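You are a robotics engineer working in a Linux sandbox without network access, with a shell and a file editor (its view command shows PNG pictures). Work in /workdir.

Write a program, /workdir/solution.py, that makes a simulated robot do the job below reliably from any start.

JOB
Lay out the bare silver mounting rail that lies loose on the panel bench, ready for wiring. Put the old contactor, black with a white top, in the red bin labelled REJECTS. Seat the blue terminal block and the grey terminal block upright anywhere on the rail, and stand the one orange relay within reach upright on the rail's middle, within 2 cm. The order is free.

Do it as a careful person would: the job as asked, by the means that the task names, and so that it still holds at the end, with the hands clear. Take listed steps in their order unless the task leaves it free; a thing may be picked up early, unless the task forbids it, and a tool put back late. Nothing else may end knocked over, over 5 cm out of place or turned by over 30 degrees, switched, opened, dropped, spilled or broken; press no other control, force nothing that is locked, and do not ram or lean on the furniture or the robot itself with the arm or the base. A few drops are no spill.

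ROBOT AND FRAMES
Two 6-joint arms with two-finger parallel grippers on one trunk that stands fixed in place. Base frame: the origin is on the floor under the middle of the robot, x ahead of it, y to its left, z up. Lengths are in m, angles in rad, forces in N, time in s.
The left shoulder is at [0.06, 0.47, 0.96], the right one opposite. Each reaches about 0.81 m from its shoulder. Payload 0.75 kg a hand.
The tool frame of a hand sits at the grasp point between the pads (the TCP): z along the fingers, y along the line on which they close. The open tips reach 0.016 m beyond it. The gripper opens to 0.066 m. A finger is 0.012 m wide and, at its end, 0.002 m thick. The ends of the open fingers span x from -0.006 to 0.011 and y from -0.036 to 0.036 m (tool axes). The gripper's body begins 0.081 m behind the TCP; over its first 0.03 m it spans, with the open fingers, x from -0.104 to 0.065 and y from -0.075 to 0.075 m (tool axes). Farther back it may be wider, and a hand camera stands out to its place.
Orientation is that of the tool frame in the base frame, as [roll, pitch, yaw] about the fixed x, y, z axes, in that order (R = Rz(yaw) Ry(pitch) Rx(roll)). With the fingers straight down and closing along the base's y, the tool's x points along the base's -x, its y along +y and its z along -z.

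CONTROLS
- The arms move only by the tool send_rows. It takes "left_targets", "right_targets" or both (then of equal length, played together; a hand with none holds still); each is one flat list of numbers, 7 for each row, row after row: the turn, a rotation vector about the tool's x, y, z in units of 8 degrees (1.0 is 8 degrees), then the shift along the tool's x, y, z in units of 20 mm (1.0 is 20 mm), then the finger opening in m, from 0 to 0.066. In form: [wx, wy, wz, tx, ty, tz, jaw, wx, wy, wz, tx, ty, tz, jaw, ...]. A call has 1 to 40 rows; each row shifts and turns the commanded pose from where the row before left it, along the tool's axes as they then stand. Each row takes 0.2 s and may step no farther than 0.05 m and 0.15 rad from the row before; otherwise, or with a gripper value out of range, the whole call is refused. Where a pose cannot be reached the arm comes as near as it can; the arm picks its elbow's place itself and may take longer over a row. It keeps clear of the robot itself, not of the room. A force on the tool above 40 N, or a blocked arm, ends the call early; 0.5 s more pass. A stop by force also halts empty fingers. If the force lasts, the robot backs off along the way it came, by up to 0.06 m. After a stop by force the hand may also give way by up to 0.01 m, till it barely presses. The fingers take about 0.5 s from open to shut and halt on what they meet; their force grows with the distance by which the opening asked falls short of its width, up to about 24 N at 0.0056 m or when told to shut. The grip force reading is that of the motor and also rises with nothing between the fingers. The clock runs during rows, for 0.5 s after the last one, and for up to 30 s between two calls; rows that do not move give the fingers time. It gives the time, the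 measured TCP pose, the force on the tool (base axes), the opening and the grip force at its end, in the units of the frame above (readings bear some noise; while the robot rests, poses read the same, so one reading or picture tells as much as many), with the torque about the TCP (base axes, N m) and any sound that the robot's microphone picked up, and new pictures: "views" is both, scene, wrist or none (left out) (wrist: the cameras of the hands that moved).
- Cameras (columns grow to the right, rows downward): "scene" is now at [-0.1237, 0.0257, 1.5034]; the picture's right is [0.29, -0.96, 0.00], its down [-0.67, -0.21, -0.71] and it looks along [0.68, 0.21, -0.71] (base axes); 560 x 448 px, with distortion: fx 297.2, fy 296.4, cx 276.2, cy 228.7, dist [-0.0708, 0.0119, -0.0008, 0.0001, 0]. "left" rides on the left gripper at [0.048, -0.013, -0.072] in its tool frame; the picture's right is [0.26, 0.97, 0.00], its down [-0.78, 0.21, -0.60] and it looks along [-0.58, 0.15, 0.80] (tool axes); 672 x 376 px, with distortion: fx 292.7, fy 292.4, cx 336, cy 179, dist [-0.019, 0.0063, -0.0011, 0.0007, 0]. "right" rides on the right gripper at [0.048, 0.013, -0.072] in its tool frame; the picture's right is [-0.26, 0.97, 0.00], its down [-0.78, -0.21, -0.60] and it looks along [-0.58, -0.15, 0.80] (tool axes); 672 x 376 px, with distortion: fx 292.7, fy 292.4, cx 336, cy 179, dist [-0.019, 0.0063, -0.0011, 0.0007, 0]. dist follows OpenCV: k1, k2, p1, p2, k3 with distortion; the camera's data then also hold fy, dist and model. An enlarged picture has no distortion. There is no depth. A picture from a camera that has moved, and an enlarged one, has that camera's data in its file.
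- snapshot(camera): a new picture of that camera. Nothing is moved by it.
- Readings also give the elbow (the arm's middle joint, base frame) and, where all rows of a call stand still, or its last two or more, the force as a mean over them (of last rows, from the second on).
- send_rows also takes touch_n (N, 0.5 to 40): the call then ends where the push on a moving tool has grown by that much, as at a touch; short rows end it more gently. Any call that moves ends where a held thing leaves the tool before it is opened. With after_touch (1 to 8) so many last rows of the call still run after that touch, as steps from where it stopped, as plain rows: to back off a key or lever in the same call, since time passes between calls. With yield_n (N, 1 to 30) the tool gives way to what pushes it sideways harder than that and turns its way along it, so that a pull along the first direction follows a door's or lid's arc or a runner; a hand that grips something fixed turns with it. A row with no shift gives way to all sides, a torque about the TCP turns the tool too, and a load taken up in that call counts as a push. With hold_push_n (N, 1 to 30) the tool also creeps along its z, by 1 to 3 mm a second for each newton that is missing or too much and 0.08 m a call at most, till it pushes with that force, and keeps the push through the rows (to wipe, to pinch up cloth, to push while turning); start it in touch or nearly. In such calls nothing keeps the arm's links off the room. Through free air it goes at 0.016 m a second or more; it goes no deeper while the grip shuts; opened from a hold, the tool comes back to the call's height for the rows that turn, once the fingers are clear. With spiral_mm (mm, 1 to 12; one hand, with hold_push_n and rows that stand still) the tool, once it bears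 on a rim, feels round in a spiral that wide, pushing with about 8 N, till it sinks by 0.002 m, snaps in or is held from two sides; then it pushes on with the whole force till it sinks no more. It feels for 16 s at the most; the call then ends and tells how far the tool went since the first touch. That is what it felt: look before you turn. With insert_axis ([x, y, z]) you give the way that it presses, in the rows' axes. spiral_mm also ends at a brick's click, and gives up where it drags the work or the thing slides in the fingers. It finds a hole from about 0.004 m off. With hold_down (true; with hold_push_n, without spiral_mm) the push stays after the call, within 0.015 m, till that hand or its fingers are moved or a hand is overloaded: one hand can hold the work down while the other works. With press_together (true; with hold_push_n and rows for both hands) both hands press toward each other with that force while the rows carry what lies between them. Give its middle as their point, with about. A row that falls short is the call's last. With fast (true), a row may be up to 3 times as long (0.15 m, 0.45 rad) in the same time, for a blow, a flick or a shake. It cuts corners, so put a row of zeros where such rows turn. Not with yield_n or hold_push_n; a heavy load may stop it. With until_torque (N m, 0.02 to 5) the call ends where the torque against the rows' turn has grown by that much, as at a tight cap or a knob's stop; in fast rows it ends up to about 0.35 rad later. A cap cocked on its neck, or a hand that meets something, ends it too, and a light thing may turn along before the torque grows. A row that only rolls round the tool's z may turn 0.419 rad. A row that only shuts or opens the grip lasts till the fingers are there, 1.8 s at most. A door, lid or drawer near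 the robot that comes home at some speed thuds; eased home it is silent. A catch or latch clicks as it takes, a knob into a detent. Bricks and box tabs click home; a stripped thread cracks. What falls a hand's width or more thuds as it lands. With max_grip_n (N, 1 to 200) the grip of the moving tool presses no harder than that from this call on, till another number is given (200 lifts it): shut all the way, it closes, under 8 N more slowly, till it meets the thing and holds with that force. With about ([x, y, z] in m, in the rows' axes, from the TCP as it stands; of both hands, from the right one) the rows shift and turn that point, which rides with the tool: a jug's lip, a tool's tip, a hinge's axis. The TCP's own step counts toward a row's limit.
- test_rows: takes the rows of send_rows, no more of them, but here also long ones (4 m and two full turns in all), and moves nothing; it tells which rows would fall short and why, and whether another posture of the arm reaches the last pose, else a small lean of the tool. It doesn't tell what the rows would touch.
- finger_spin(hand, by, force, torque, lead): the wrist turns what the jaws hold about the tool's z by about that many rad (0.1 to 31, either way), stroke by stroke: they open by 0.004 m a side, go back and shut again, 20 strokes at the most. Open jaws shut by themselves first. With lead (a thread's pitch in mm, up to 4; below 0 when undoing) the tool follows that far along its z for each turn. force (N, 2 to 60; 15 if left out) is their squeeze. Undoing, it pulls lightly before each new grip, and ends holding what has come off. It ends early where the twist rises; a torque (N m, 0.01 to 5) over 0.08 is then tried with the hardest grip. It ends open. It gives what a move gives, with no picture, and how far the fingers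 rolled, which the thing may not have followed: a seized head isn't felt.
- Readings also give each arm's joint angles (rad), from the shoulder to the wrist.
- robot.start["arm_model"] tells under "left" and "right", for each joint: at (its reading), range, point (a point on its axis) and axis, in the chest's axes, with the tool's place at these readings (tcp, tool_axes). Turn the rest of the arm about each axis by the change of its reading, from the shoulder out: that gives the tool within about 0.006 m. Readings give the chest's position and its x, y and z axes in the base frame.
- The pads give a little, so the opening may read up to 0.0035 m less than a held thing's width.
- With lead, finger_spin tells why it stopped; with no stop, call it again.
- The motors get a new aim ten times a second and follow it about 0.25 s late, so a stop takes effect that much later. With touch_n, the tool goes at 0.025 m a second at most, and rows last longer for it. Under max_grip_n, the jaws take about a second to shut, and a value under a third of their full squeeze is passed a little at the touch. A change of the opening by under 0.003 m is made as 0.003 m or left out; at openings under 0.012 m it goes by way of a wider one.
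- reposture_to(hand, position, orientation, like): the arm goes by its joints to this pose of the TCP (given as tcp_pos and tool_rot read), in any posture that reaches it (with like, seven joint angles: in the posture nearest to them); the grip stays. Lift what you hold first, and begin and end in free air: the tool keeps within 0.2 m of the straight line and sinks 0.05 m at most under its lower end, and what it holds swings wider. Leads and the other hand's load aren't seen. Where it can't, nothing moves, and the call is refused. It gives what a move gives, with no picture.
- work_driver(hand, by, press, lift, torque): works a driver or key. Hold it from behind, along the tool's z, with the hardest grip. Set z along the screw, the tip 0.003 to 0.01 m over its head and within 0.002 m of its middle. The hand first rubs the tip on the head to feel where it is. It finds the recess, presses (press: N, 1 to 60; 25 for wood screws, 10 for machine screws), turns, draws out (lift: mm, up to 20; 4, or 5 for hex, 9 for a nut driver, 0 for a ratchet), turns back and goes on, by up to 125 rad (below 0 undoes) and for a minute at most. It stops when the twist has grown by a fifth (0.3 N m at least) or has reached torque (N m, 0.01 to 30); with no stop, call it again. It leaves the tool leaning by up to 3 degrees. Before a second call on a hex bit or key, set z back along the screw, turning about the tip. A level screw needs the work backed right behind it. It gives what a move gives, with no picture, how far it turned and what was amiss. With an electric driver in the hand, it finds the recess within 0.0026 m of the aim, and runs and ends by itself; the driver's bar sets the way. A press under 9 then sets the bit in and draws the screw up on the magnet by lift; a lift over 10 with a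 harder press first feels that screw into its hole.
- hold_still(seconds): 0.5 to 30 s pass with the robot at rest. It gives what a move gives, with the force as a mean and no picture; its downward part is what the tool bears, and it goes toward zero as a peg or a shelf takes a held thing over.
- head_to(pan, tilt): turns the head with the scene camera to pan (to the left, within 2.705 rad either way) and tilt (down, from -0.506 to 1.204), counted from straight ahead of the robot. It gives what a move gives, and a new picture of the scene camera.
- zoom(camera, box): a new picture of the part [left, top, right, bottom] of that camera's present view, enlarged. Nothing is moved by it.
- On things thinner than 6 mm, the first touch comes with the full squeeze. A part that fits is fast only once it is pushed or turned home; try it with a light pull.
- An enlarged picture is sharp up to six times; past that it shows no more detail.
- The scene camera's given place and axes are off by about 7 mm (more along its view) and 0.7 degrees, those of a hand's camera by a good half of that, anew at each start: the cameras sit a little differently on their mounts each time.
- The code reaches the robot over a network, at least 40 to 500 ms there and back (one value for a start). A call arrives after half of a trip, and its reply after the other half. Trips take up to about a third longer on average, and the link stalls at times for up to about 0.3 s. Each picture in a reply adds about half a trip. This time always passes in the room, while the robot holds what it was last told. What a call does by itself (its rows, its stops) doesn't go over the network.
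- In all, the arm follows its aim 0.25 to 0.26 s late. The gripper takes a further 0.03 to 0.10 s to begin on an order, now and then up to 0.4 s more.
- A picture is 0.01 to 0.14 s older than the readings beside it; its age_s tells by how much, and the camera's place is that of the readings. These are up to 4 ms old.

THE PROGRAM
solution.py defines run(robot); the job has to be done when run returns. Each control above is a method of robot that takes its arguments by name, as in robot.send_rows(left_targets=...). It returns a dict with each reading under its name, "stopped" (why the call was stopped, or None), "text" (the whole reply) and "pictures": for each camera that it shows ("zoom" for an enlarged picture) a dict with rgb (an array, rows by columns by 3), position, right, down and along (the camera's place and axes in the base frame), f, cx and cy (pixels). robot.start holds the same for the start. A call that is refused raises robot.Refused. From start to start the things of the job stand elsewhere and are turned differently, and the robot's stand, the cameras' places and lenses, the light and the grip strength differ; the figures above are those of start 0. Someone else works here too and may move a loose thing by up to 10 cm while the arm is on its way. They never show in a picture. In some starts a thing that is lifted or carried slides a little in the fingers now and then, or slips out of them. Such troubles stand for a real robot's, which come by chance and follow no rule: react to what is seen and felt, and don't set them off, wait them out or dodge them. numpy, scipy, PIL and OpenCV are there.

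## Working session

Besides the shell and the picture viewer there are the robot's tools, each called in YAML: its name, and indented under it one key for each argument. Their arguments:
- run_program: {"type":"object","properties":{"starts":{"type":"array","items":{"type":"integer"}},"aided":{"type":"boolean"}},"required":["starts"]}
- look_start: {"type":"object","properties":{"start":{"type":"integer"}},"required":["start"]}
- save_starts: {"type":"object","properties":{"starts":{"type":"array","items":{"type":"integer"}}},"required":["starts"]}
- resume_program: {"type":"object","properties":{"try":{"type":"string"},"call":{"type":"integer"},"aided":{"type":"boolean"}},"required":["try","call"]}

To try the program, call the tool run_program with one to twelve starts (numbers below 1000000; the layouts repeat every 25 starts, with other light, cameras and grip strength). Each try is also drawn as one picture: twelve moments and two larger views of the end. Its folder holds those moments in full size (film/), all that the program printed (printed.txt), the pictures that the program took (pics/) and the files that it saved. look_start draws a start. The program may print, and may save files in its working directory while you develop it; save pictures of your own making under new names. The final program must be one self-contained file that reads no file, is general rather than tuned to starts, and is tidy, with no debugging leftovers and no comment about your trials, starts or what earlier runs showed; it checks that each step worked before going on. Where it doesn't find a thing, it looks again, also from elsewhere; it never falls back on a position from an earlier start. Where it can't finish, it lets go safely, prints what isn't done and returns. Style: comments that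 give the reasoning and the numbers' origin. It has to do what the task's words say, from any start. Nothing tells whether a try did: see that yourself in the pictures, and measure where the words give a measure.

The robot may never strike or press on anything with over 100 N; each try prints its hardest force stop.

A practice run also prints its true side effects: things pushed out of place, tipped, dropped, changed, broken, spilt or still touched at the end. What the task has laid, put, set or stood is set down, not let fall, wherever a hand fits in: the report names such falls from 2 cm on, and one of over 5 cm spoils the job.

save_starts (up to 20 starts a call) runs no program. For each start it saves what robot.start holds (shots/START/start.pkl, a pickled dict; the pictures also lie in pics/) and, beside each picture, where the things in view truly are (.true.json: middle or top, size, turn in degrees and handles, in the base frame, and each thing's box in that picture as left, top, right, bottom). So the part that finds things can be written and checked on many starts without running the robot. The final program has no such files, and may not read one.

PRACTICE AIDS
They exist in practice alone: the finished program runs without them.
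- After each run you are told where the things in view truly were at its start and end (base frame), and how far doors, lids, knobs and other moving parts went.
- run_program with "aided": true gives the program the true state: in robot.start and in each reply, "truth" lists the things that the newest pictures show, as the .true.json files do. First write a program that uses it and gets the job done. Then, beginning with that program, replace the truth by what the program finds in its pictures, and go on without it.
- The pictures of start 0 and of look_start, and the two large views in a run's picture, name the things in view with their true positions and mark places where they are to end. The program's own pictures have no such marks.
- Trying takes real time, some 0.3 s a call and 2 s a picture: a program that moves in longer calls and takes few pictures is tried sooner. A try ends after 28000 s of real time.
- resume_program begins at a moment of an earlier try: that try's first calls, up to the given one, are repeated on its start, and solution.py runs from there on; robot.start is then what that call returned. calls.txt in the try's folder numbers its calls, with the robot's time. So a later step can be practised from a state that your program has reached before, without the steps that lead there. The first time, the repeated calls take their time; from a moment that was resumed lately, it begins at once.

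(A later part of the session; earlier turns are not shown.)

```bash
cd /workdir && ls -la . src dev runs && cat src/1_shapes.py
```

```text
.:
total 36
drwxr-xr-x  8 agent agent 4096 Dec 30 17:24 .
drwxr-xr-x 22 root  root  4096 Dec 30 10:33 ..
drwxr-xr-x  2 agent agent 4096 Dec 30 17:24 dev
drwxr-xr-x  2 agent agent 4096 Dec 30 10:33 pics
drwxr-xr-x 18 agent agent 4096 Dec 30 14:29 runs
drwxr-xr-x 27 agent agent 4096 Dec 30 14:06 shots
-rw-r--r--  1 agent agent 3208 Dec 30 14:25 solution.py
drwxr-xr-x  2 agent agent 4096 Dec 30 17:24 src
drwxr-xr-x  3 agent agent 4096 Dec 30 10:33 start0

dev:
total 13492
drwxr-xr-x 2 agent agent    4096 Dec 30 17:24 .
drwxr-xr-x 8 agent agent    4096 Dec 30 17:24 ..
-rw-r--r-- 1 agent agent 1996117 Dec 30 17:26 a.png
-rw-r--r-- 1 agent agent  876509 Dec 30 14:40 b.png
-rwxr-xr-x 1 agent agent      57 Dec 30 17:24 build.sh
-rw-r--r-- 1 agent agent    2981 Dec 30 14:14 collect1.py
-rw-r--r-- 1 agent agent    3208 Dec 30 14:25 collect2.py
-rw-r--r-- 1 agent agent    6143 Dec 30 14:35 dims.py
-rw-r--r-- 1 agent agent    1406 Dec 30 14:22 err.py
-rw-r--r-- 1 agent agent    2666 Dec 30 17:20 fing.py
-rw-r--r-- 1 agent agent     580 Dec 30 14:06 lst.py
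-rw-r--r-- 1 agent agent 3635590 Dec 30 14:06 m0.png
-rw-r--r-- 1 agent agent 3590087 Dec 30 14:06 m1.png
-rw-r--r-- 1 agent agent 3613748 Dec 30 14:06 m2.png
-rw-r--r-- 1 agent agent     699 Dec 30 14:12 mont.py
-rw-r--r-- 1 agent agent   27578 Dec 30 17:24 sol.py
-rw-r--r-- 1 agent agent     872 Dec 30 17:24 t_det.py
-rw-r--r-- 1 agent agent    1234 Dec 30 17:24 util.py
-rw-r--r-- 1 agent agent   10849 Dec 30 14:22 v0.py

runs:
total 72
drwxr-xr-x 18 agent agent 4096 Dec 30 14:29 .
drwxr-xr-x  8 agent agent 4096 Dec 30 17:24 ..
drwxr-xr-x  3 agent agent 4096 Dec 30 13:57 002_start1
drwxr-xr-x  4 agent agent 4096 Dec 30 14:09 004_start7
drwxr-xr-x  4 agent agent 4096 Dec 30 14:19 005_start14
drwxr-xr-x  4 agent agent 4096 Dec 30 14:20 005_start7
drwxr-xr-x  4 agent agent 4096 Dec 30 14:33 006_start25
drwxr-xr-x  4 agent agent 4096 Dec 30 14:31 006_start26
drwxr-xr-x  4 agent agent 4096 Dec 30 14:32 006_start27
drwxr-xr-x  4 agent agent 4096 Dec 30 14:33 006_start28
drwxr-xr-x  4 agent agent 4096 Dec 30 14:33 006_start29
drwxr-xr-x  4 agent agent 4096 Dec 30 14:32 006_start30
drwxr-xr-x  4 agent agent 4096 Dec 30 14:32 006_start31
drwxr-xr-x  4 agent agent 4096 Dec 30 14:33 006_start33
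drwxr-xr-x  4 agent agent 4096 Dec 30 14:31 006_start34
drwxr-xr-x  4 agent agent 4096 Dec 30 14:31 006_start35
drwxr-xr-x  4 agent agent 4096 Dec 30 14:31 006_start36
drwxr-xr-x  4 agent agent 4096 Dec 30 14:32 006_start37

src:
total 40
drwxr-xr-x 2 agent agent  4096 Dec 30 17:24 .
drwxr-xr-x 8 agent agent  4096 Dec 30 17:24 ..
-rw-r--r-- 1 agent agent  8561 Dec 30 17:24 1_shapes.py
-rw-r--r-- 1 agent agent 19017 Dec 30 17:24 2_vision.py
"""Lay out a mounting rail: contactor into the rejects bin, relay and two terminal blocks onto the rail.

How it works
- Every part is known by its shape and colours. Its pose is found by laying the shape's outline on
  the colour edges of a picture.
- The scene camera gives a map of the bench. The arms' readings are millimetres and degrees off, so
  close to the work the hand camera finds the hand itself in that map, and the last steps of a grasp
  or a set-down go by what it sees.
- A planner picks hand, grasp and goal so that the arm reaches and the hand stays clear. What one
  grasp cannot do (too far, or fallen over) is done by way of a free spot on the bench.
- After each move the bench is surveyed anew, and the next move follows from what is seen.

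Units are m and rad; poses are 4 x 4 matrices in the base frame.
"""
from collections import namedtuple

import cv2
import numpy as np
from numpy.linalg import inv, norm
from scipy.spatial import ConvexHull
from scipy.spatial.transform import Rotation

# ---------------------------------------------------------------- geometry

UP = np.array([0.0, 0.0, 1.0])
FINGERS_DOWN = np.diag([-1.0, 1.0, -1.0])
DEG = np.pi / 180


def turn(vector):
    return Rotation.from_rotvec(np.asarray(vector, float)).as_matrix()


def turn_vector(matrix):
    return Rotation.from_matrix(matrix[..., :3, :3]).as_rotvec()


def pose_of(place=(0, 0, 0), axes=np.eye(3)):
    pose = np.eye(4)
    pose[:3, :3], pose[:3, 3] = axes, place
    return pose


def shifted(pose, by):
    return pose_of(by) @ pose


def carry(pose, points):
    """Points given in the frame of a pose (or of a stack of poses), in the base frame."""
    pose = np.asarray(pose)
    if pose.ndim == 2:
        return np.asarray(points) @ pose[:3, :3].T + pose[:3, 3]
    return np.asarray(points) @ pose[:, :3, :3].transpose(0, 2, 1) + pose[:, None, :3, 3]


def angle_between(a, b):
    return norm(turn_vector(a[:3, :3].T @ b[:3, :3]))


def lean_of(pose):
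    """Angle between a thing's own up and the vertical."""
    return np.arccos(np.clip(pose[2, 2], -1, 1))


def wrap(angle):
    return (angle + np.pi) % (2 * np.pi) - np.pi


def ramp(value, zero, one):
    return np.clip((value - zero) / (one - zero), 0, 1)


def tool_axes(heading, tilt, roll=0.0):
    """Fingers down, then swung by tilt toward heading. With tilt > 0 the hand camera is underneath."""
    return Rotation.from_euler("ZYX", [heading, -tilt, roll]).as_matrix() @ FINGERS_DOWN


# ---------------------------------------------------------------- shapes

BLUE, ORANGE, RED, LIGHT, DARK, TEAL = range(6)


class Shape:
    """A rigid thing made of convex solids of one paint each.

    Only the first `traced` solids give outline edges; the rest merely hide what is behind them.
    """

    def __init__(self, solids, traced=None):
        self.faces, self.paints, self.boxes = [], [], []
        ends, edge_paints = [], []
        for index, (corners, paint) in enumerate(solids):
            corners = np.array(corners, float)
            planes = ConvexHull(corners).equations
            planes = planes[np.unique(np.round(planes, 5) + 0.0, axis=0, return_index=True)[1]]
            self.faces.append(planes)
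            self.paints.append(paint)
            low, high = corners.min(0), corners.max(0)
            self.boxes.append(((low + high) / 2, (high - low) / 2))
            if traced is None or index < traced:
                # Two corners that share two faces are the ends of an edge.
                on = (np.abs(corners @ planes[:, :3].T + planes[:, 3]) < 1e-6).astype(int)
                pairs = np.argwhere(np.triu(on @ on.T >= 2, 1))
                ends.extend(corners[pairs])
                edge_paints.extend([paint] * len(pairs))
        self.edges, self.edge_paints = np.array(ends), np.array(edge_paints)
        self.corners = np.concatenate([np.array(corners, float) for corners, _ in solids])
        self.middle = (self.corners.min(0) + self.corners.max(0)) / 2
        self.radius = norm(self.corners - self.middle, axis=1).max()
        self.skin = np.concatenate([box_skin(middle, half) for middle, half in self.boxes])


def both(value):
    return -value, value


def box(xs, ys, zs):
    return [(x, y, z) for x in xs for y in ys for z in zs]


def bevelled(x, y, bevel, z):
    """The corners of a level rectangle with its four corners cut off."""
    return [(a * (x - cut), b * (y - bevel + cut), z)
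            for a in (1, -1) for b in (1, -1) for cut in (0, bevel)]


def box_skin(middle, half, spacing=0.014):
    """Points on the surface of a box, for clearance tests."""
    lines = [np.linspace(-1, 1, int(np.ceil(2 * h / spacing)) + 1) for h in half]
    grid = np.array(box(*lines))
    return middle + grid[np.abs(grid).max(1) == 1] * half


def block_shape(paint):
    return Shape([(box(both(0.028), both(0.008), (0, 0.0276))
                   + box(both(0.016), both(0.008), (0.0437,)), paint)])


def rail_shape():
    """A 35 x 7.5 mm top-hat rail that lies on its web, so things stand on its two flanges."""
    solids = [(box(both(0.0997), both(0.0128), (0, 0.001)), LIGHT)]
    for side in (1, -1):
        solids.append((box(both(0.0997), (side * 0.0118, side * 0.0128), (0, 0.0072)), LIGHT))
        solids.append((box(both(0.0997), (side * 0.0118, side * 0.0175), (0.0062, 0.0072)), LIGHT))
    return Shape(solids)


def bin_shape():
    """Two side walls, back, floor, the low front lip (toward -y) and the hook at the back."""
    profile = [(0.0803, 0), (0.0803, 0.069), (-0.0616, 0.069), (-0.0879, 0.031), (-0.0803, 0)]
    solids = [[(side * x, y, z) for x in (0.0685, 0.0725) for y, z in profile] for side in (1, -1)]
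    solids += [box(both(0.0725), (0.0755, 0.0803), (0, 0.069)),
               box(both(0.0725), both(0.0803), (0, 0.003)),
               [(x, y + wall, z) for x in both(0.0725) for y, z in profile[3:] for wall in (0, 0.004)],
               box(both(0.0596), (0.0803, 0.0905), (0.058, 0.0685))]
    return Shape([(corners, RED) for corners in solids])


def finger_shape(opening):
    """Both fingers in the tool frame: their last 31 mm exactly, the rest as a generous hull."""
    tip = ((-0.0009, 0.0091), (0.0, 0.001), (0.0161,))
    waist = ((-0.012, 0.0152), (0.0031, 0.0152), (-0.015,))
    root = ((-0.024, 0.030), (0.004, 0.036), (-0.048, -0.064))
    return Shape([([(x, side * (opening / 2 + y), z) for x, y, z in box(*a) + box(*b)], DARK)
                  for a, b in ((tip, waist), (waist, root)) for side in (1, -1)], traced=2)


# The parts' dimensions, measured from enlarged pictures. Each origin is the middle of the foot.
SHAPES = {
    "bin": bin_shape(),
    "blue block": block_shape(BLUE),
    "relay": Shape([
        (bevelled(0.0175, 0.0175, 0.0005, 0) + bevelled(0.0175, 0.0175, 0.0005, 0.0106), DARK),
        (bevelled(0.0175, 0.0175, 0.003, 0.0106) + bevelled(0.0175, 0.0175, 0.003, 0.052)
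         + bevelled(0.0151, 0.0151, 0.003, 0.0542), ORANGE)]),
    "contactor": Shape([
        (box(both(0.022), both(0.0368), (0, 0.0504)), DARK),
        (box(both(0.022), both(0.0205), (0.0504, 0.0785)), LIGHT)]),
    "rail": rail_shape(),
    "grey block": block_shape(LIGHT),
}
BLOCKS = ("blue block", "grey block")
BENCH_Z = 0.86        # height of the panel bench's top
RAIL_TOP = 0.0075     # the flanges, above the bench
BIN_FLOOR = 0.003     # the bin's floor, above the bench

# The ways a thing can rest: the turn from upright, and after which turn about the vertical it
# looks the same again. Upright comes first.
Rest = namedtuple("Rest", "axes period")
UPRIGHT, ON_Y, ON_X, UPENDED = (turn(v) for v in
                                ((0, 0, 0), (np.pi / 2, 0, 0), (0, np.pi / 2, 0), (np.pi, 0, 0)))
OBLONG_RESTS = [Rest(UPRIGHT, np.pi), Rest(ON_Y, 2 * np.pi), Rest(ON_X, 2 * np.pi), Rest(UPENDED, np.pi)]
RESTS = {
    "bin": [Rest(UPRIGHT, 2 * np.pi)],
    "rail": [Rest(UPRIGHT, np.pi)],
    "relay": [Rest(UPRIGHT, np.pi / 2), Rest(ON_Y, 2 * np.pi), Rest(UPENDED, np.pi / 2)],
    "contactor": OBLONG_RESTS, "blue block": OBLONG_RESTS, "grey block": OBLONG_RESTS,
}


def resting(name, axes, x, y, level=BENCH_Z):
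    """The pose of a thing with these axes, its middle over (x, y) and its lowest point at level."""
    shape = SHAPES[name]
    middle = axes @ shape.middle
    return pose_of((x - middle[0], y - middle[1], level - (shape.corners @ axes[2]).min()), axes)


def middle_of(name, pose):
    return carry(pose, SHAPES[name].middle)


def lowest_of(name, pose):
    return carry(pose, SHAPES[name].corners)[:, 2].min()
```

```bash
cd /workdir && cat src/2_vision.py
```

```text
# ---------------------------------------------------------------- pictures

BENCH_RGB = np.array([92.0, 155.0, 152.0])    # the bench mat in neutral light: the white balance


class View:
    """An undistorted picture with its camera, and for each paint a map (0..1) of where it shows."""

    def __init__(self, picture):
        self.focal = np.array([picture["f"], picture.get("fy", picture["f"])], float)
        self.centre = np.array([picture["cx"], picture["cy"]], float)
        left, _, right = np.linalg.svd(
            np.column_stack([picture["right"], picture["down"], picture["along"]]))
        self.pose = pose_of(picture["position"], left @ right)
        rgb = np.asarray(picture["rgb"])
        if "dist" in picture:
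            lens = np.array([[self.focal[0], 0, self.centre[0]],
                             [0, self.focal[1], self.centre[1]], [0, 0, 1]])
            rgb = cv2.undistort(rgb, lens, np.asarray(picture["dist"], float))
        self.size = np.array(rgb.shape[1::-1])
        rgb = cv2.GaussianBlur(rgb.astype(np.float32), (0, 0), 0.6)
        green, blue = self.tints(rgb)
        mat = (green > 0.27) & (green < 1.0) & (np.abs(blue) < 0.25) & (rgb[..., 1] > 70)
        if mat.mean() > 0.02:
            rgb = (rgb * (BENCH_RGB / np.median(rgb[mat], axis=0))).astype(np.float32)
        self.rgb = rgb
        # After balancing, (green, blue) is about (0.5, 0) for the mat, (0, 0) for grey, (1.6, 0.9)
        # for blue, (-0.5, -1.3) for orange and (-2, -0.5) for red; the ramps lie in between.
        green, blue = self.tints(rgb)
        bright = rgb.max(2)
        self.paints = np.array([
            ramp(blue, 0.25, 0.45) * ramp(bright, 45, 70),
            ramp(blue, -0.3, -0.5) * ramp(green, 0.05, -0.15) * ramp(green, -1.15, -0.9)
            * ramp(bright, 60, 90),
            ramp(green, -0.7, -1.0) * ramp(bright, 35, 55),
            ramp(green, 0.36, 0.22) * ramp(green, -0.3, -0.15) * ramp(np.abs(blue), 0.32, 0.2)
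            * ramp(bright, 65, 90),
            ramp(bright, 85, 60) * ramp(green, -0.9, -0.6),
            ramp(green, 0.24, 0.36) * ramp(np.abs(blue), 0.3, 0.18) * ramp(bright, 60, 85),
        ], np.float32)

    @staticmethod
    def tints(rgb):
        """Log ratios green/red and blue/green, which shading leaves alone."""
        logs = np.log(rgb + 4)
        return logs[..., 1] - logs[..., 0], logs[..., 2] - logs[..., 1]

    def project(self, points):
        local = (np.asarray(points) - self.pose[:3, 3]) @ self.pose[:3, :3]
        return local[..., :2] / np.maximum(local[..., 2:], 1e-3) * self.focal + self.centre, local[..., 2]

    def rays(self, pixels):
        flat = (np.asarray(pixels, float) - self.centre) / self.focal
        return np.concatenate([flat, np.ones(flat.shape[:-1] + (1,))], -1) @ self.pose[:3, :3].T

    def at_height(self, pixels, z):
        """Where the pixels' rays come down to height z (far away, for rays that never do)."""
        rays = self.rays(pixels)
        return self.pose[:3, 3] + rays * ((z - self.pose[2, 3]) / np.minimum(rays[..., 2:], -1e-3))

    def shows(self, pixels, border=0):
        return ((pixels >= border) & (pixels <= self.size - 1 - border)).all(-1)

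    def paint_at(self, paints, pixels):
        """The share of the given paints at the nearest pixels."""
        column, row = np.moveaxis(np.clip(np.rint(pixels), 0, self.size - 1).astype(int), -1, 0)
        return self.paints[paints, row, column]

    def first_hits(self, pixels, things):
        """Depth, paint and index of the thing that each pixel would show (inf, -1, -1 for none)."""
        rays = self.rays(pixels)
        units = rays / norm(rays, axis=1)[:, None]
        depth = np.full(len(rays), np.inf)
        paint, owner = np.full((2, len(rays)), -1)
        for index, (shape, pose) in enumerate(things):
            to_middle = carry(pose, shape.middle) - self.pose[:3, 3]
            near = np.flatnonzero(to_middle @ to_middle - (units @ to_middle) ** 2 < shape.radius ** 2)
            if not len(near):
                continue
            eye = (self.pose[:3, 3] - pose[:3, 3]) @ pose[:3, :3]
            local = rays[near] @ pose[:3, :3]
            for planes, solid_paint in zip(shape.faces, shape.paints):
                rate = local @ planes[:, :3].T
                rate[np.abs(rate) < 1e-12] = 1e-12
                crossing = -(planes[:, :3] @ eye + planes[:, 3]) / rate
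                enter = np.where(rate < 0, crossing, -np.inf).max(1)
                leave = np.where(rate > 0, crossing, np.inf).min(1)
                hit = (enter > 0) & (enter < leave) & (enter < depth[near])
                depth[near[hit]], paint[near[hit]], owner[near[hit]] = enter[hit], solid_paint, index
        return depth, paint, owner


def sample(image, pixels):
    return cv2.remap(image, pixels.astype(np.float32), None, cv2.INTER_LINEAR,
                     borderMode=cv2.BORDER_REPLICATE)


# ---------------------------------------------------------------- laying shapes on pictures
# A "thing" below is a pair (shape, pose).

# Points of a shape where its paint ends, their pixels and outward normals, the paint, and whether
# what lies behind is another thing of the same paint.
Outline = namedtuple("Outline", "points pixels normals paints alike")


def outline(view, things, index, spacing=4):
    """The visible outline of one of the things, a point every few pixels; None if nothing shows."""
    shape, pose = things[index]
    ends, depth = view.project(carry(pose, shape.edges))
    counts = np.minimum(norm(ends[:, 0] - ends[:, 1], axis=1) / spacing, 120).astype(int)
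    counts[depth.max(1) < 0.02] = 0
    edge = np.repeat(np.arange(len(counts)), counts)
    share = (np.arange(len(edge)) - (np.cumsum(counts) - counts)[edge] + 0.5) / counts[edge]
    along = shape.edges[edge, 1] - shape.edges[edge, 0]
    points = shape.edges[edge, 0] + share[:, None] * along
    pixels, depth = view.project(carry(pose, points))
    keep = view.shows(pixels, 4) & (depth > 0.02)
    keep[keep] = view.first_hits(pixels[keep], things)[0] > depth[keep] - 0.0004
    if not keep.any():
        return None
    points, pixels, paints = points[keep], pixels[keep], shape.edge_paints[edge[keep]]
    tangents = view.project(carry(pose, points + 0.01 * along[keep]))[0] - pixels
    normals = tangents[:, ::-1] * (-1, 1) / norm(tangents, axis=1)[:, None]
    # Look close by and a little farther out on both sides: the thing's paint must fill just one.
    probes = pixels + np.array([0.3, 2.3, -0.3, -2.3])[:, None, None] * normals
    _, seen, owner = (v.reshape(4, -1) for v in view.first_hits(probes.reshape(-1, 2), things))
    own = (seen == paints) & (owner == index)
    keep = (own[0] == own[1]) & (own[2] == own[3]) & (own[0] != own[2])
    if not keep.any():
        return None
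    normals[own[0]] *= -1
    alike = np.where(own[0], seen[3], seen[1]) == paints
    return Outline(points[keep], pixels[keep], normals[keep], paints[keep], alike[keep])


def find_edges(view, line, reach):
    """For each outline point, how far out (pixels, within reach) the edge lies, and if there is one."""
    side = 6                                                  # half pixels averaged on either side
    steps = np.arange(-2 * reach - side, 2 * reach + side + 1) / 2
    inner = np.arange(side, len(steps) - side)
    probes = line.pixels[:, None] + steps[:, None] * line.normals[:, None]

    def drop(profile):
        total = np.cumsum(np.insert(profile, 0, 0, axis=1), axis=1)
        return (total[:, inner] - total[:, inner - side]
                - total[:, inner + side + 1] + total[:, inner + 1]) / side

    strength = np.zeros((len(probes), len(inner)))
    for paint in np.unique(line.paints):
        rows = line.paints == paint
        strength[rows] = drop(sample(view.paints[paint], probes[rows]))
    if line.alike.any():
        # Like paint on both sides: only a step in brightness tells, so trust it close by alone.
        contrast = np.abs(drop(sample(view.rgb, probes[line.alike]).mean(2)))
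        strength[line.alike] = contrast / (contrast + 20) * (np.abs(steps[inner]) <= 4)
    best = np.argmax(strength - 0.15 * np.abs(steps[inner]) / reach, axis=1)
    found = strength[np.arange(len(best)), best] > 0.5
    offsets = steps[inner][best]
    for _ in range(2):
        # To a fraction of a pixel: where the colour is half way between its two sides.
        across = offsets[:, None] + np.arange(-2.5, 2.6, 0.5)
        colours = sample(view.rgb, line.pixels[:, None] + across[..., None] * line.normals[:, None])
        colours = colours - colours[:, -2:].mean(1, keepdims=True)
        inside = colours[:, :2].mean(1, keepdims=True)
        share = np.clip((colours * inside).sum(2) / ((inside ** 2).sum(2) + 1), 0, 1)
        offsets = offsets + np.clip(share.sum(1) / 2 - 2.75, -1, 1)
    return offsets, found & view.shows(line.pixels + offsets[:, None] * line.normals, 3)


def agreement(view, things, index):
    """How well a thing's outline and filling match the picture (0..1), and on how many points."""
    line = outline(view, things, index)
    if line is None:
        return 0.0, 0
    offsets, found = find_edges(view, line, 3)
    good = found & (np.abs(offsets) < 1.5)
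    # Where the same paint goes on beyond the outline, a missing edge counts only half.
    mute = ~good & (view.paint_at(line.paints, line.pixels + 3 * line.normals) > 0.5) \
        & (view.paint_at(line.paints, line.pixels - 2 * line.normals) > 0.5)
    score = good.sum() / (len(good) - 0.5 * mute.sum())
    low, high = line.pixels.min(0), line.pixels.max(0)
    grid = np.stack(np.meshgrid(*np.linspace(low, high, 16).T), -1).reshape(-1, 2)
    _, paint, owner = view.first_hits(grid, things)
    if (owner == index).any():
        # Labels and screws cover up to half of a part.
        score *= ramp(view.paint_at(paint[owner == index], grid[owner == index]).mean(), 0.2, 0.5)
    return float(score), len(good)


def best_shift(view, line, radius, stride=2):
    """The shift within radius (pixels) that best lays an outline on its paint, and its score."""
    span = np.arange(-(radius // stride), radius // stride + 1) * stride
    shifts = np.stack(np.meshgrid(span, span), -1).reshape(-1, 2)
    every = slice(None, None, len(line.pixels) // 60 + 1)
    pixels, normals, paints = line.pixels[every, None], line.normals[every, None], line.paints[every, None]
    gap = 1.0 + stride
    inside, outside = pixels - gap * normals + shifts, pixels + gap * normals + shifts
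    scores = (np.maximum(view.paint_at(paints, inside) - view.paint_at(paints, outside), 0)
              * view.shows(outside)).mean(0)
    best = np.argmax(scores - 0.05 * norm(shifts, axis=1) / radius)
    return shifts[best], scores[best]


def fit(view, things, play, reaches=(10, 6, 3, 3), used=None, riding=(), pivot=None, shift=None):
    """Adjust poses till the outlines lie on the picture's edges; returns the things, adjusted.

    play maps a thing's index, or "camera", to how far it may be off: three shifts and three turns,
    in the base frame's axes. The camera (view.pose, changed in place) turns about pivot, and the
    riding things go with it. Only the used things' edges count. shift, in pixels, is a first guess
    of where they lie. Each round seeks the edges within its reach and solves by Gauss-Newton, with
    Cauchy weights against stray edges.
    """
    things, first, first_camera = list(things), list(things), view.pose
    keys = list(play)
    spread = np.concatenate([play[key] for key in keys])
    change = np.zeros(len(spread))
    used = [k for k in range(len(things)) if k not in riding] if used is None else used
    pivot = first_camera[:3, 3] if pivot is None else pivot

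    def moved(pose, about, by):
        return pose_of(about + by[:3], turn(by[3:])) @ pose_of(-about) @ pose

    for reach in reaches if shift is None else (None, *reaches):
        matches = []
        for index in used:
            line = outline(view, things, index)
            if line is not None and reach is None:
                matches.append((index, line.points, line.normals, line.pixels + shift))
            elif line is not None:
                offsets, found = find_edges(view, line, reach)
                edges = line.pixels + offsets[:, None] * line.normals
                matches.append((index, line.points[found], line.normals[found], edges[found]))
        for _ in range(4):
            matrix, pull = np.diag(spread ** -2), -change / spread ** 2
            for index, points, normals, edges in matches:
                pose = things[index][1]
                points = carry(pose, points)
                pixels, depth = view.project(points)
                misses = ((edges - pixels) * normals).sum(1)
                slope = np.column_stack([normals * view.focal, -(normals * (pixels - view.centre)).sum(1)])
                slope = slope / depth[:, None] @ view.pose[:3, :3].T
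                jacobian = np.zeros((len(misses), len(keys), 6))
                if index in play:
                    jacobian[:, keys.index(index)] = np.hstack([slope, np.cross(points - pose[:3, 3], slope)])
                if "camera" in play:
                    slot = keys.index("camera")
                    arm = points - pivot - change[6 * slot:6 * slot + 3]
                    jacobian[:, slot] = -np.hstack([slope, np.cross(arm, slope)])
                jacobian = jacobian.reshape(len(misses), len(spread))
                weights = np.full(len(misses), 0.02) if reach is None \
                    else (3 / reach) / (1 + (4 * misses / reach) ** 2)
                matrix += jacobian.T @ (jacobian * weights[:, None])
                pull += jacobian.T @ (weights * misses)
            change += np.linalg.solve(matrix, pull)
            for key, by in zip(keys, change.reshape(-1, 6)):
                if key == "camera":
                    view.pose = moved(first_camera, pivot, by)
                    for index in riding:
                        things[index] = first[index][0], moved(first[index][1], pivot, by)
                else:
                    things[key] = first[key][0], moved(first[key][1], first[key][1][:3, 3], by)
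    return things


def level_play(shift, spin):
    """Play for a thing that stays on its level, as it rests."""
    return np.array([shift, shift, 1e-6, 1e-6, 1e-6, spin])


def free_play(shift, spin):
    return np.repeat([shift, spin], 3)


# ---------------------------------------------------------------- finding things

SURE, LIKELY = 0.8, 0.55       # agreements: a clean match, and the least that is believed
KEY_PAINT = {"bin": RED, "blue block": BLUE, "relay": ORANGE,
             "contactor": LIGHT, "rail": LIGHT, "grey block": LIGHT}


def things_of(poses):
    return [(SHAPES[name], pose) for name, pose in poses.items()]


def refine(view, name, pose, others, play=level_play(0.02, 0.3), reaches=(8, 5, 3, 3)):
    """Fit one thing among the others, which may hide it; returns (score, pose)."""
    things = fit(view, [(SHAPES[name], pose)] + others, {0: play}, reaches, used=[0])
    score, count = agreement(view, things, 0)
    # A sliver proves little: the score fades as less than half of the outline stays unhidden.
    whole = outline(view, things[:1], 0)
    if whole is None or count < 10:
        return 0.0, things[0][1]
    return score * ramp(count / len(whole.points), 0.1, 0.45), things[0][1]


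def seeds_for(view, name, others, allowed):
    """Places about 35 mm apart where the thing's paint shows and no other thing accounts for it."""
    shape = SHAPES[name]
    mask = (view.paints[KEY_PAINT[name]] > 0.5).astype(np.uint8)
    if KEY_PAINT[name] == LIGHT:
        # Light patches over 90 mm across (floor, base plate, printer) are none of the parts.
        width = int(0.09 * view.focal[0] / view.project(view.at_height(view.size / 2, BENCH_Z))[1])
        if 3 < width < 120:
            disc = cv2.getStructuringElement(cv2.MORPH_ELLIPSE, (width, width))
            mask -= cv2.morphologyEx(mask, cv2.MORPH_OPEN, disc) & mask
    mask = cv2.erode(mask, np.ones((3, 3), np.uint8))
    pixels = 2.0 * np.argwhere(mask[::2, ::2])[:, ::-1]
    height = 0.06 if name == "contactor" else shape.middle[2]        # where the key paint is
    places = view.at_height(pixels, BENCH_Z + height)
    keep = allowed(places)
    keep[keep] = view.first_hits(pixels[keep], others)[1] != KEY_PAINT[name]
    places, seeds = places[keep], []
    spacing = 0.08 if name == "bin" else 0.035
    while len(places):
        cells, which, counts = np.unique(np.floor(places[:, :2] / spacing), axis=0,
                                         return_inverse=True, return_counts=True)
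        if counts.max() < 3:
            break
        seed = places[which.ravel() == counts.argmax()].mean(0)
        seed = places[norm(places - seed, axis=1) < 1.5 * spacing].mean(0) * 0.5 + seed * 0.5
        seeds.append(seed)
        gone = (norm(places - seed, axis=1) < spacing) | (which.ravel() == counts.argmax())
        places = places[~gone]
    return seeds[:40]


def search(view, name, others, allowed):
    """Seek a thing wherever allowed(places) holds, upright first; returns (score, pose)."""
    shape = SHAPES[name]
    seeds = seeds_for(view, name, others, allowed)
    spin = {"rail": 6, "bin": 10}.get(name, 15) * DEG
    best = (0.0, None)
    for rest in RESTS[name]:
        guesses = []
        for seed in seeds:
            scale = view.focal[0] / view.project(seed)[1]                # pixels a metre
            radius = int(scale * (0.06 if name == "bin" else 0.035)) + 2
            for yaw in np.arange(0, rest.period - 1e-6, spin):
                axes = turn(yaw * UP) @ rest.axes
                pose = resting(name, axes, *seed[:2])
                line = outline(view, [(shape, pose)], 0, spacing=3)
                if line is None or len(line.points) < 10:
                    continue
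                shift, score = best_shift(view, line, radius, stride=max(2, radius // 12))
                middle = middle_of(name, pose)
                place = view.at_height(view.project(middle)[0] + shift, middle[2])
                guesses.append((score, resting(name, axes, *place[:2])))
        tried = []
        for score, pose in sorted(guesses, key=lambda guess: -guess[0]):
            if score < 0.2 or len(tried) == 8:
                break
            if any(norm((pose - other)[:3, 3]) < 0.012 and angle_between(pose, other) < 1.5 * spin
                   for other in tried):
                continue
            tried.append(pose)
            found = refine(view, name, pose, others)
            # A thing is taken to have fallen over only if that fits clearly better.
            margin = 0.08 if best[1] is not None and lean_of(best[1]) < 0.1 < lean_of(pose) else 0.0
            if found[0] > best[0] + margin and allowed(middle_of(name, found[1])[None])[0]:
                best = found
        if best[0] > SURE:
            break
    return best
```

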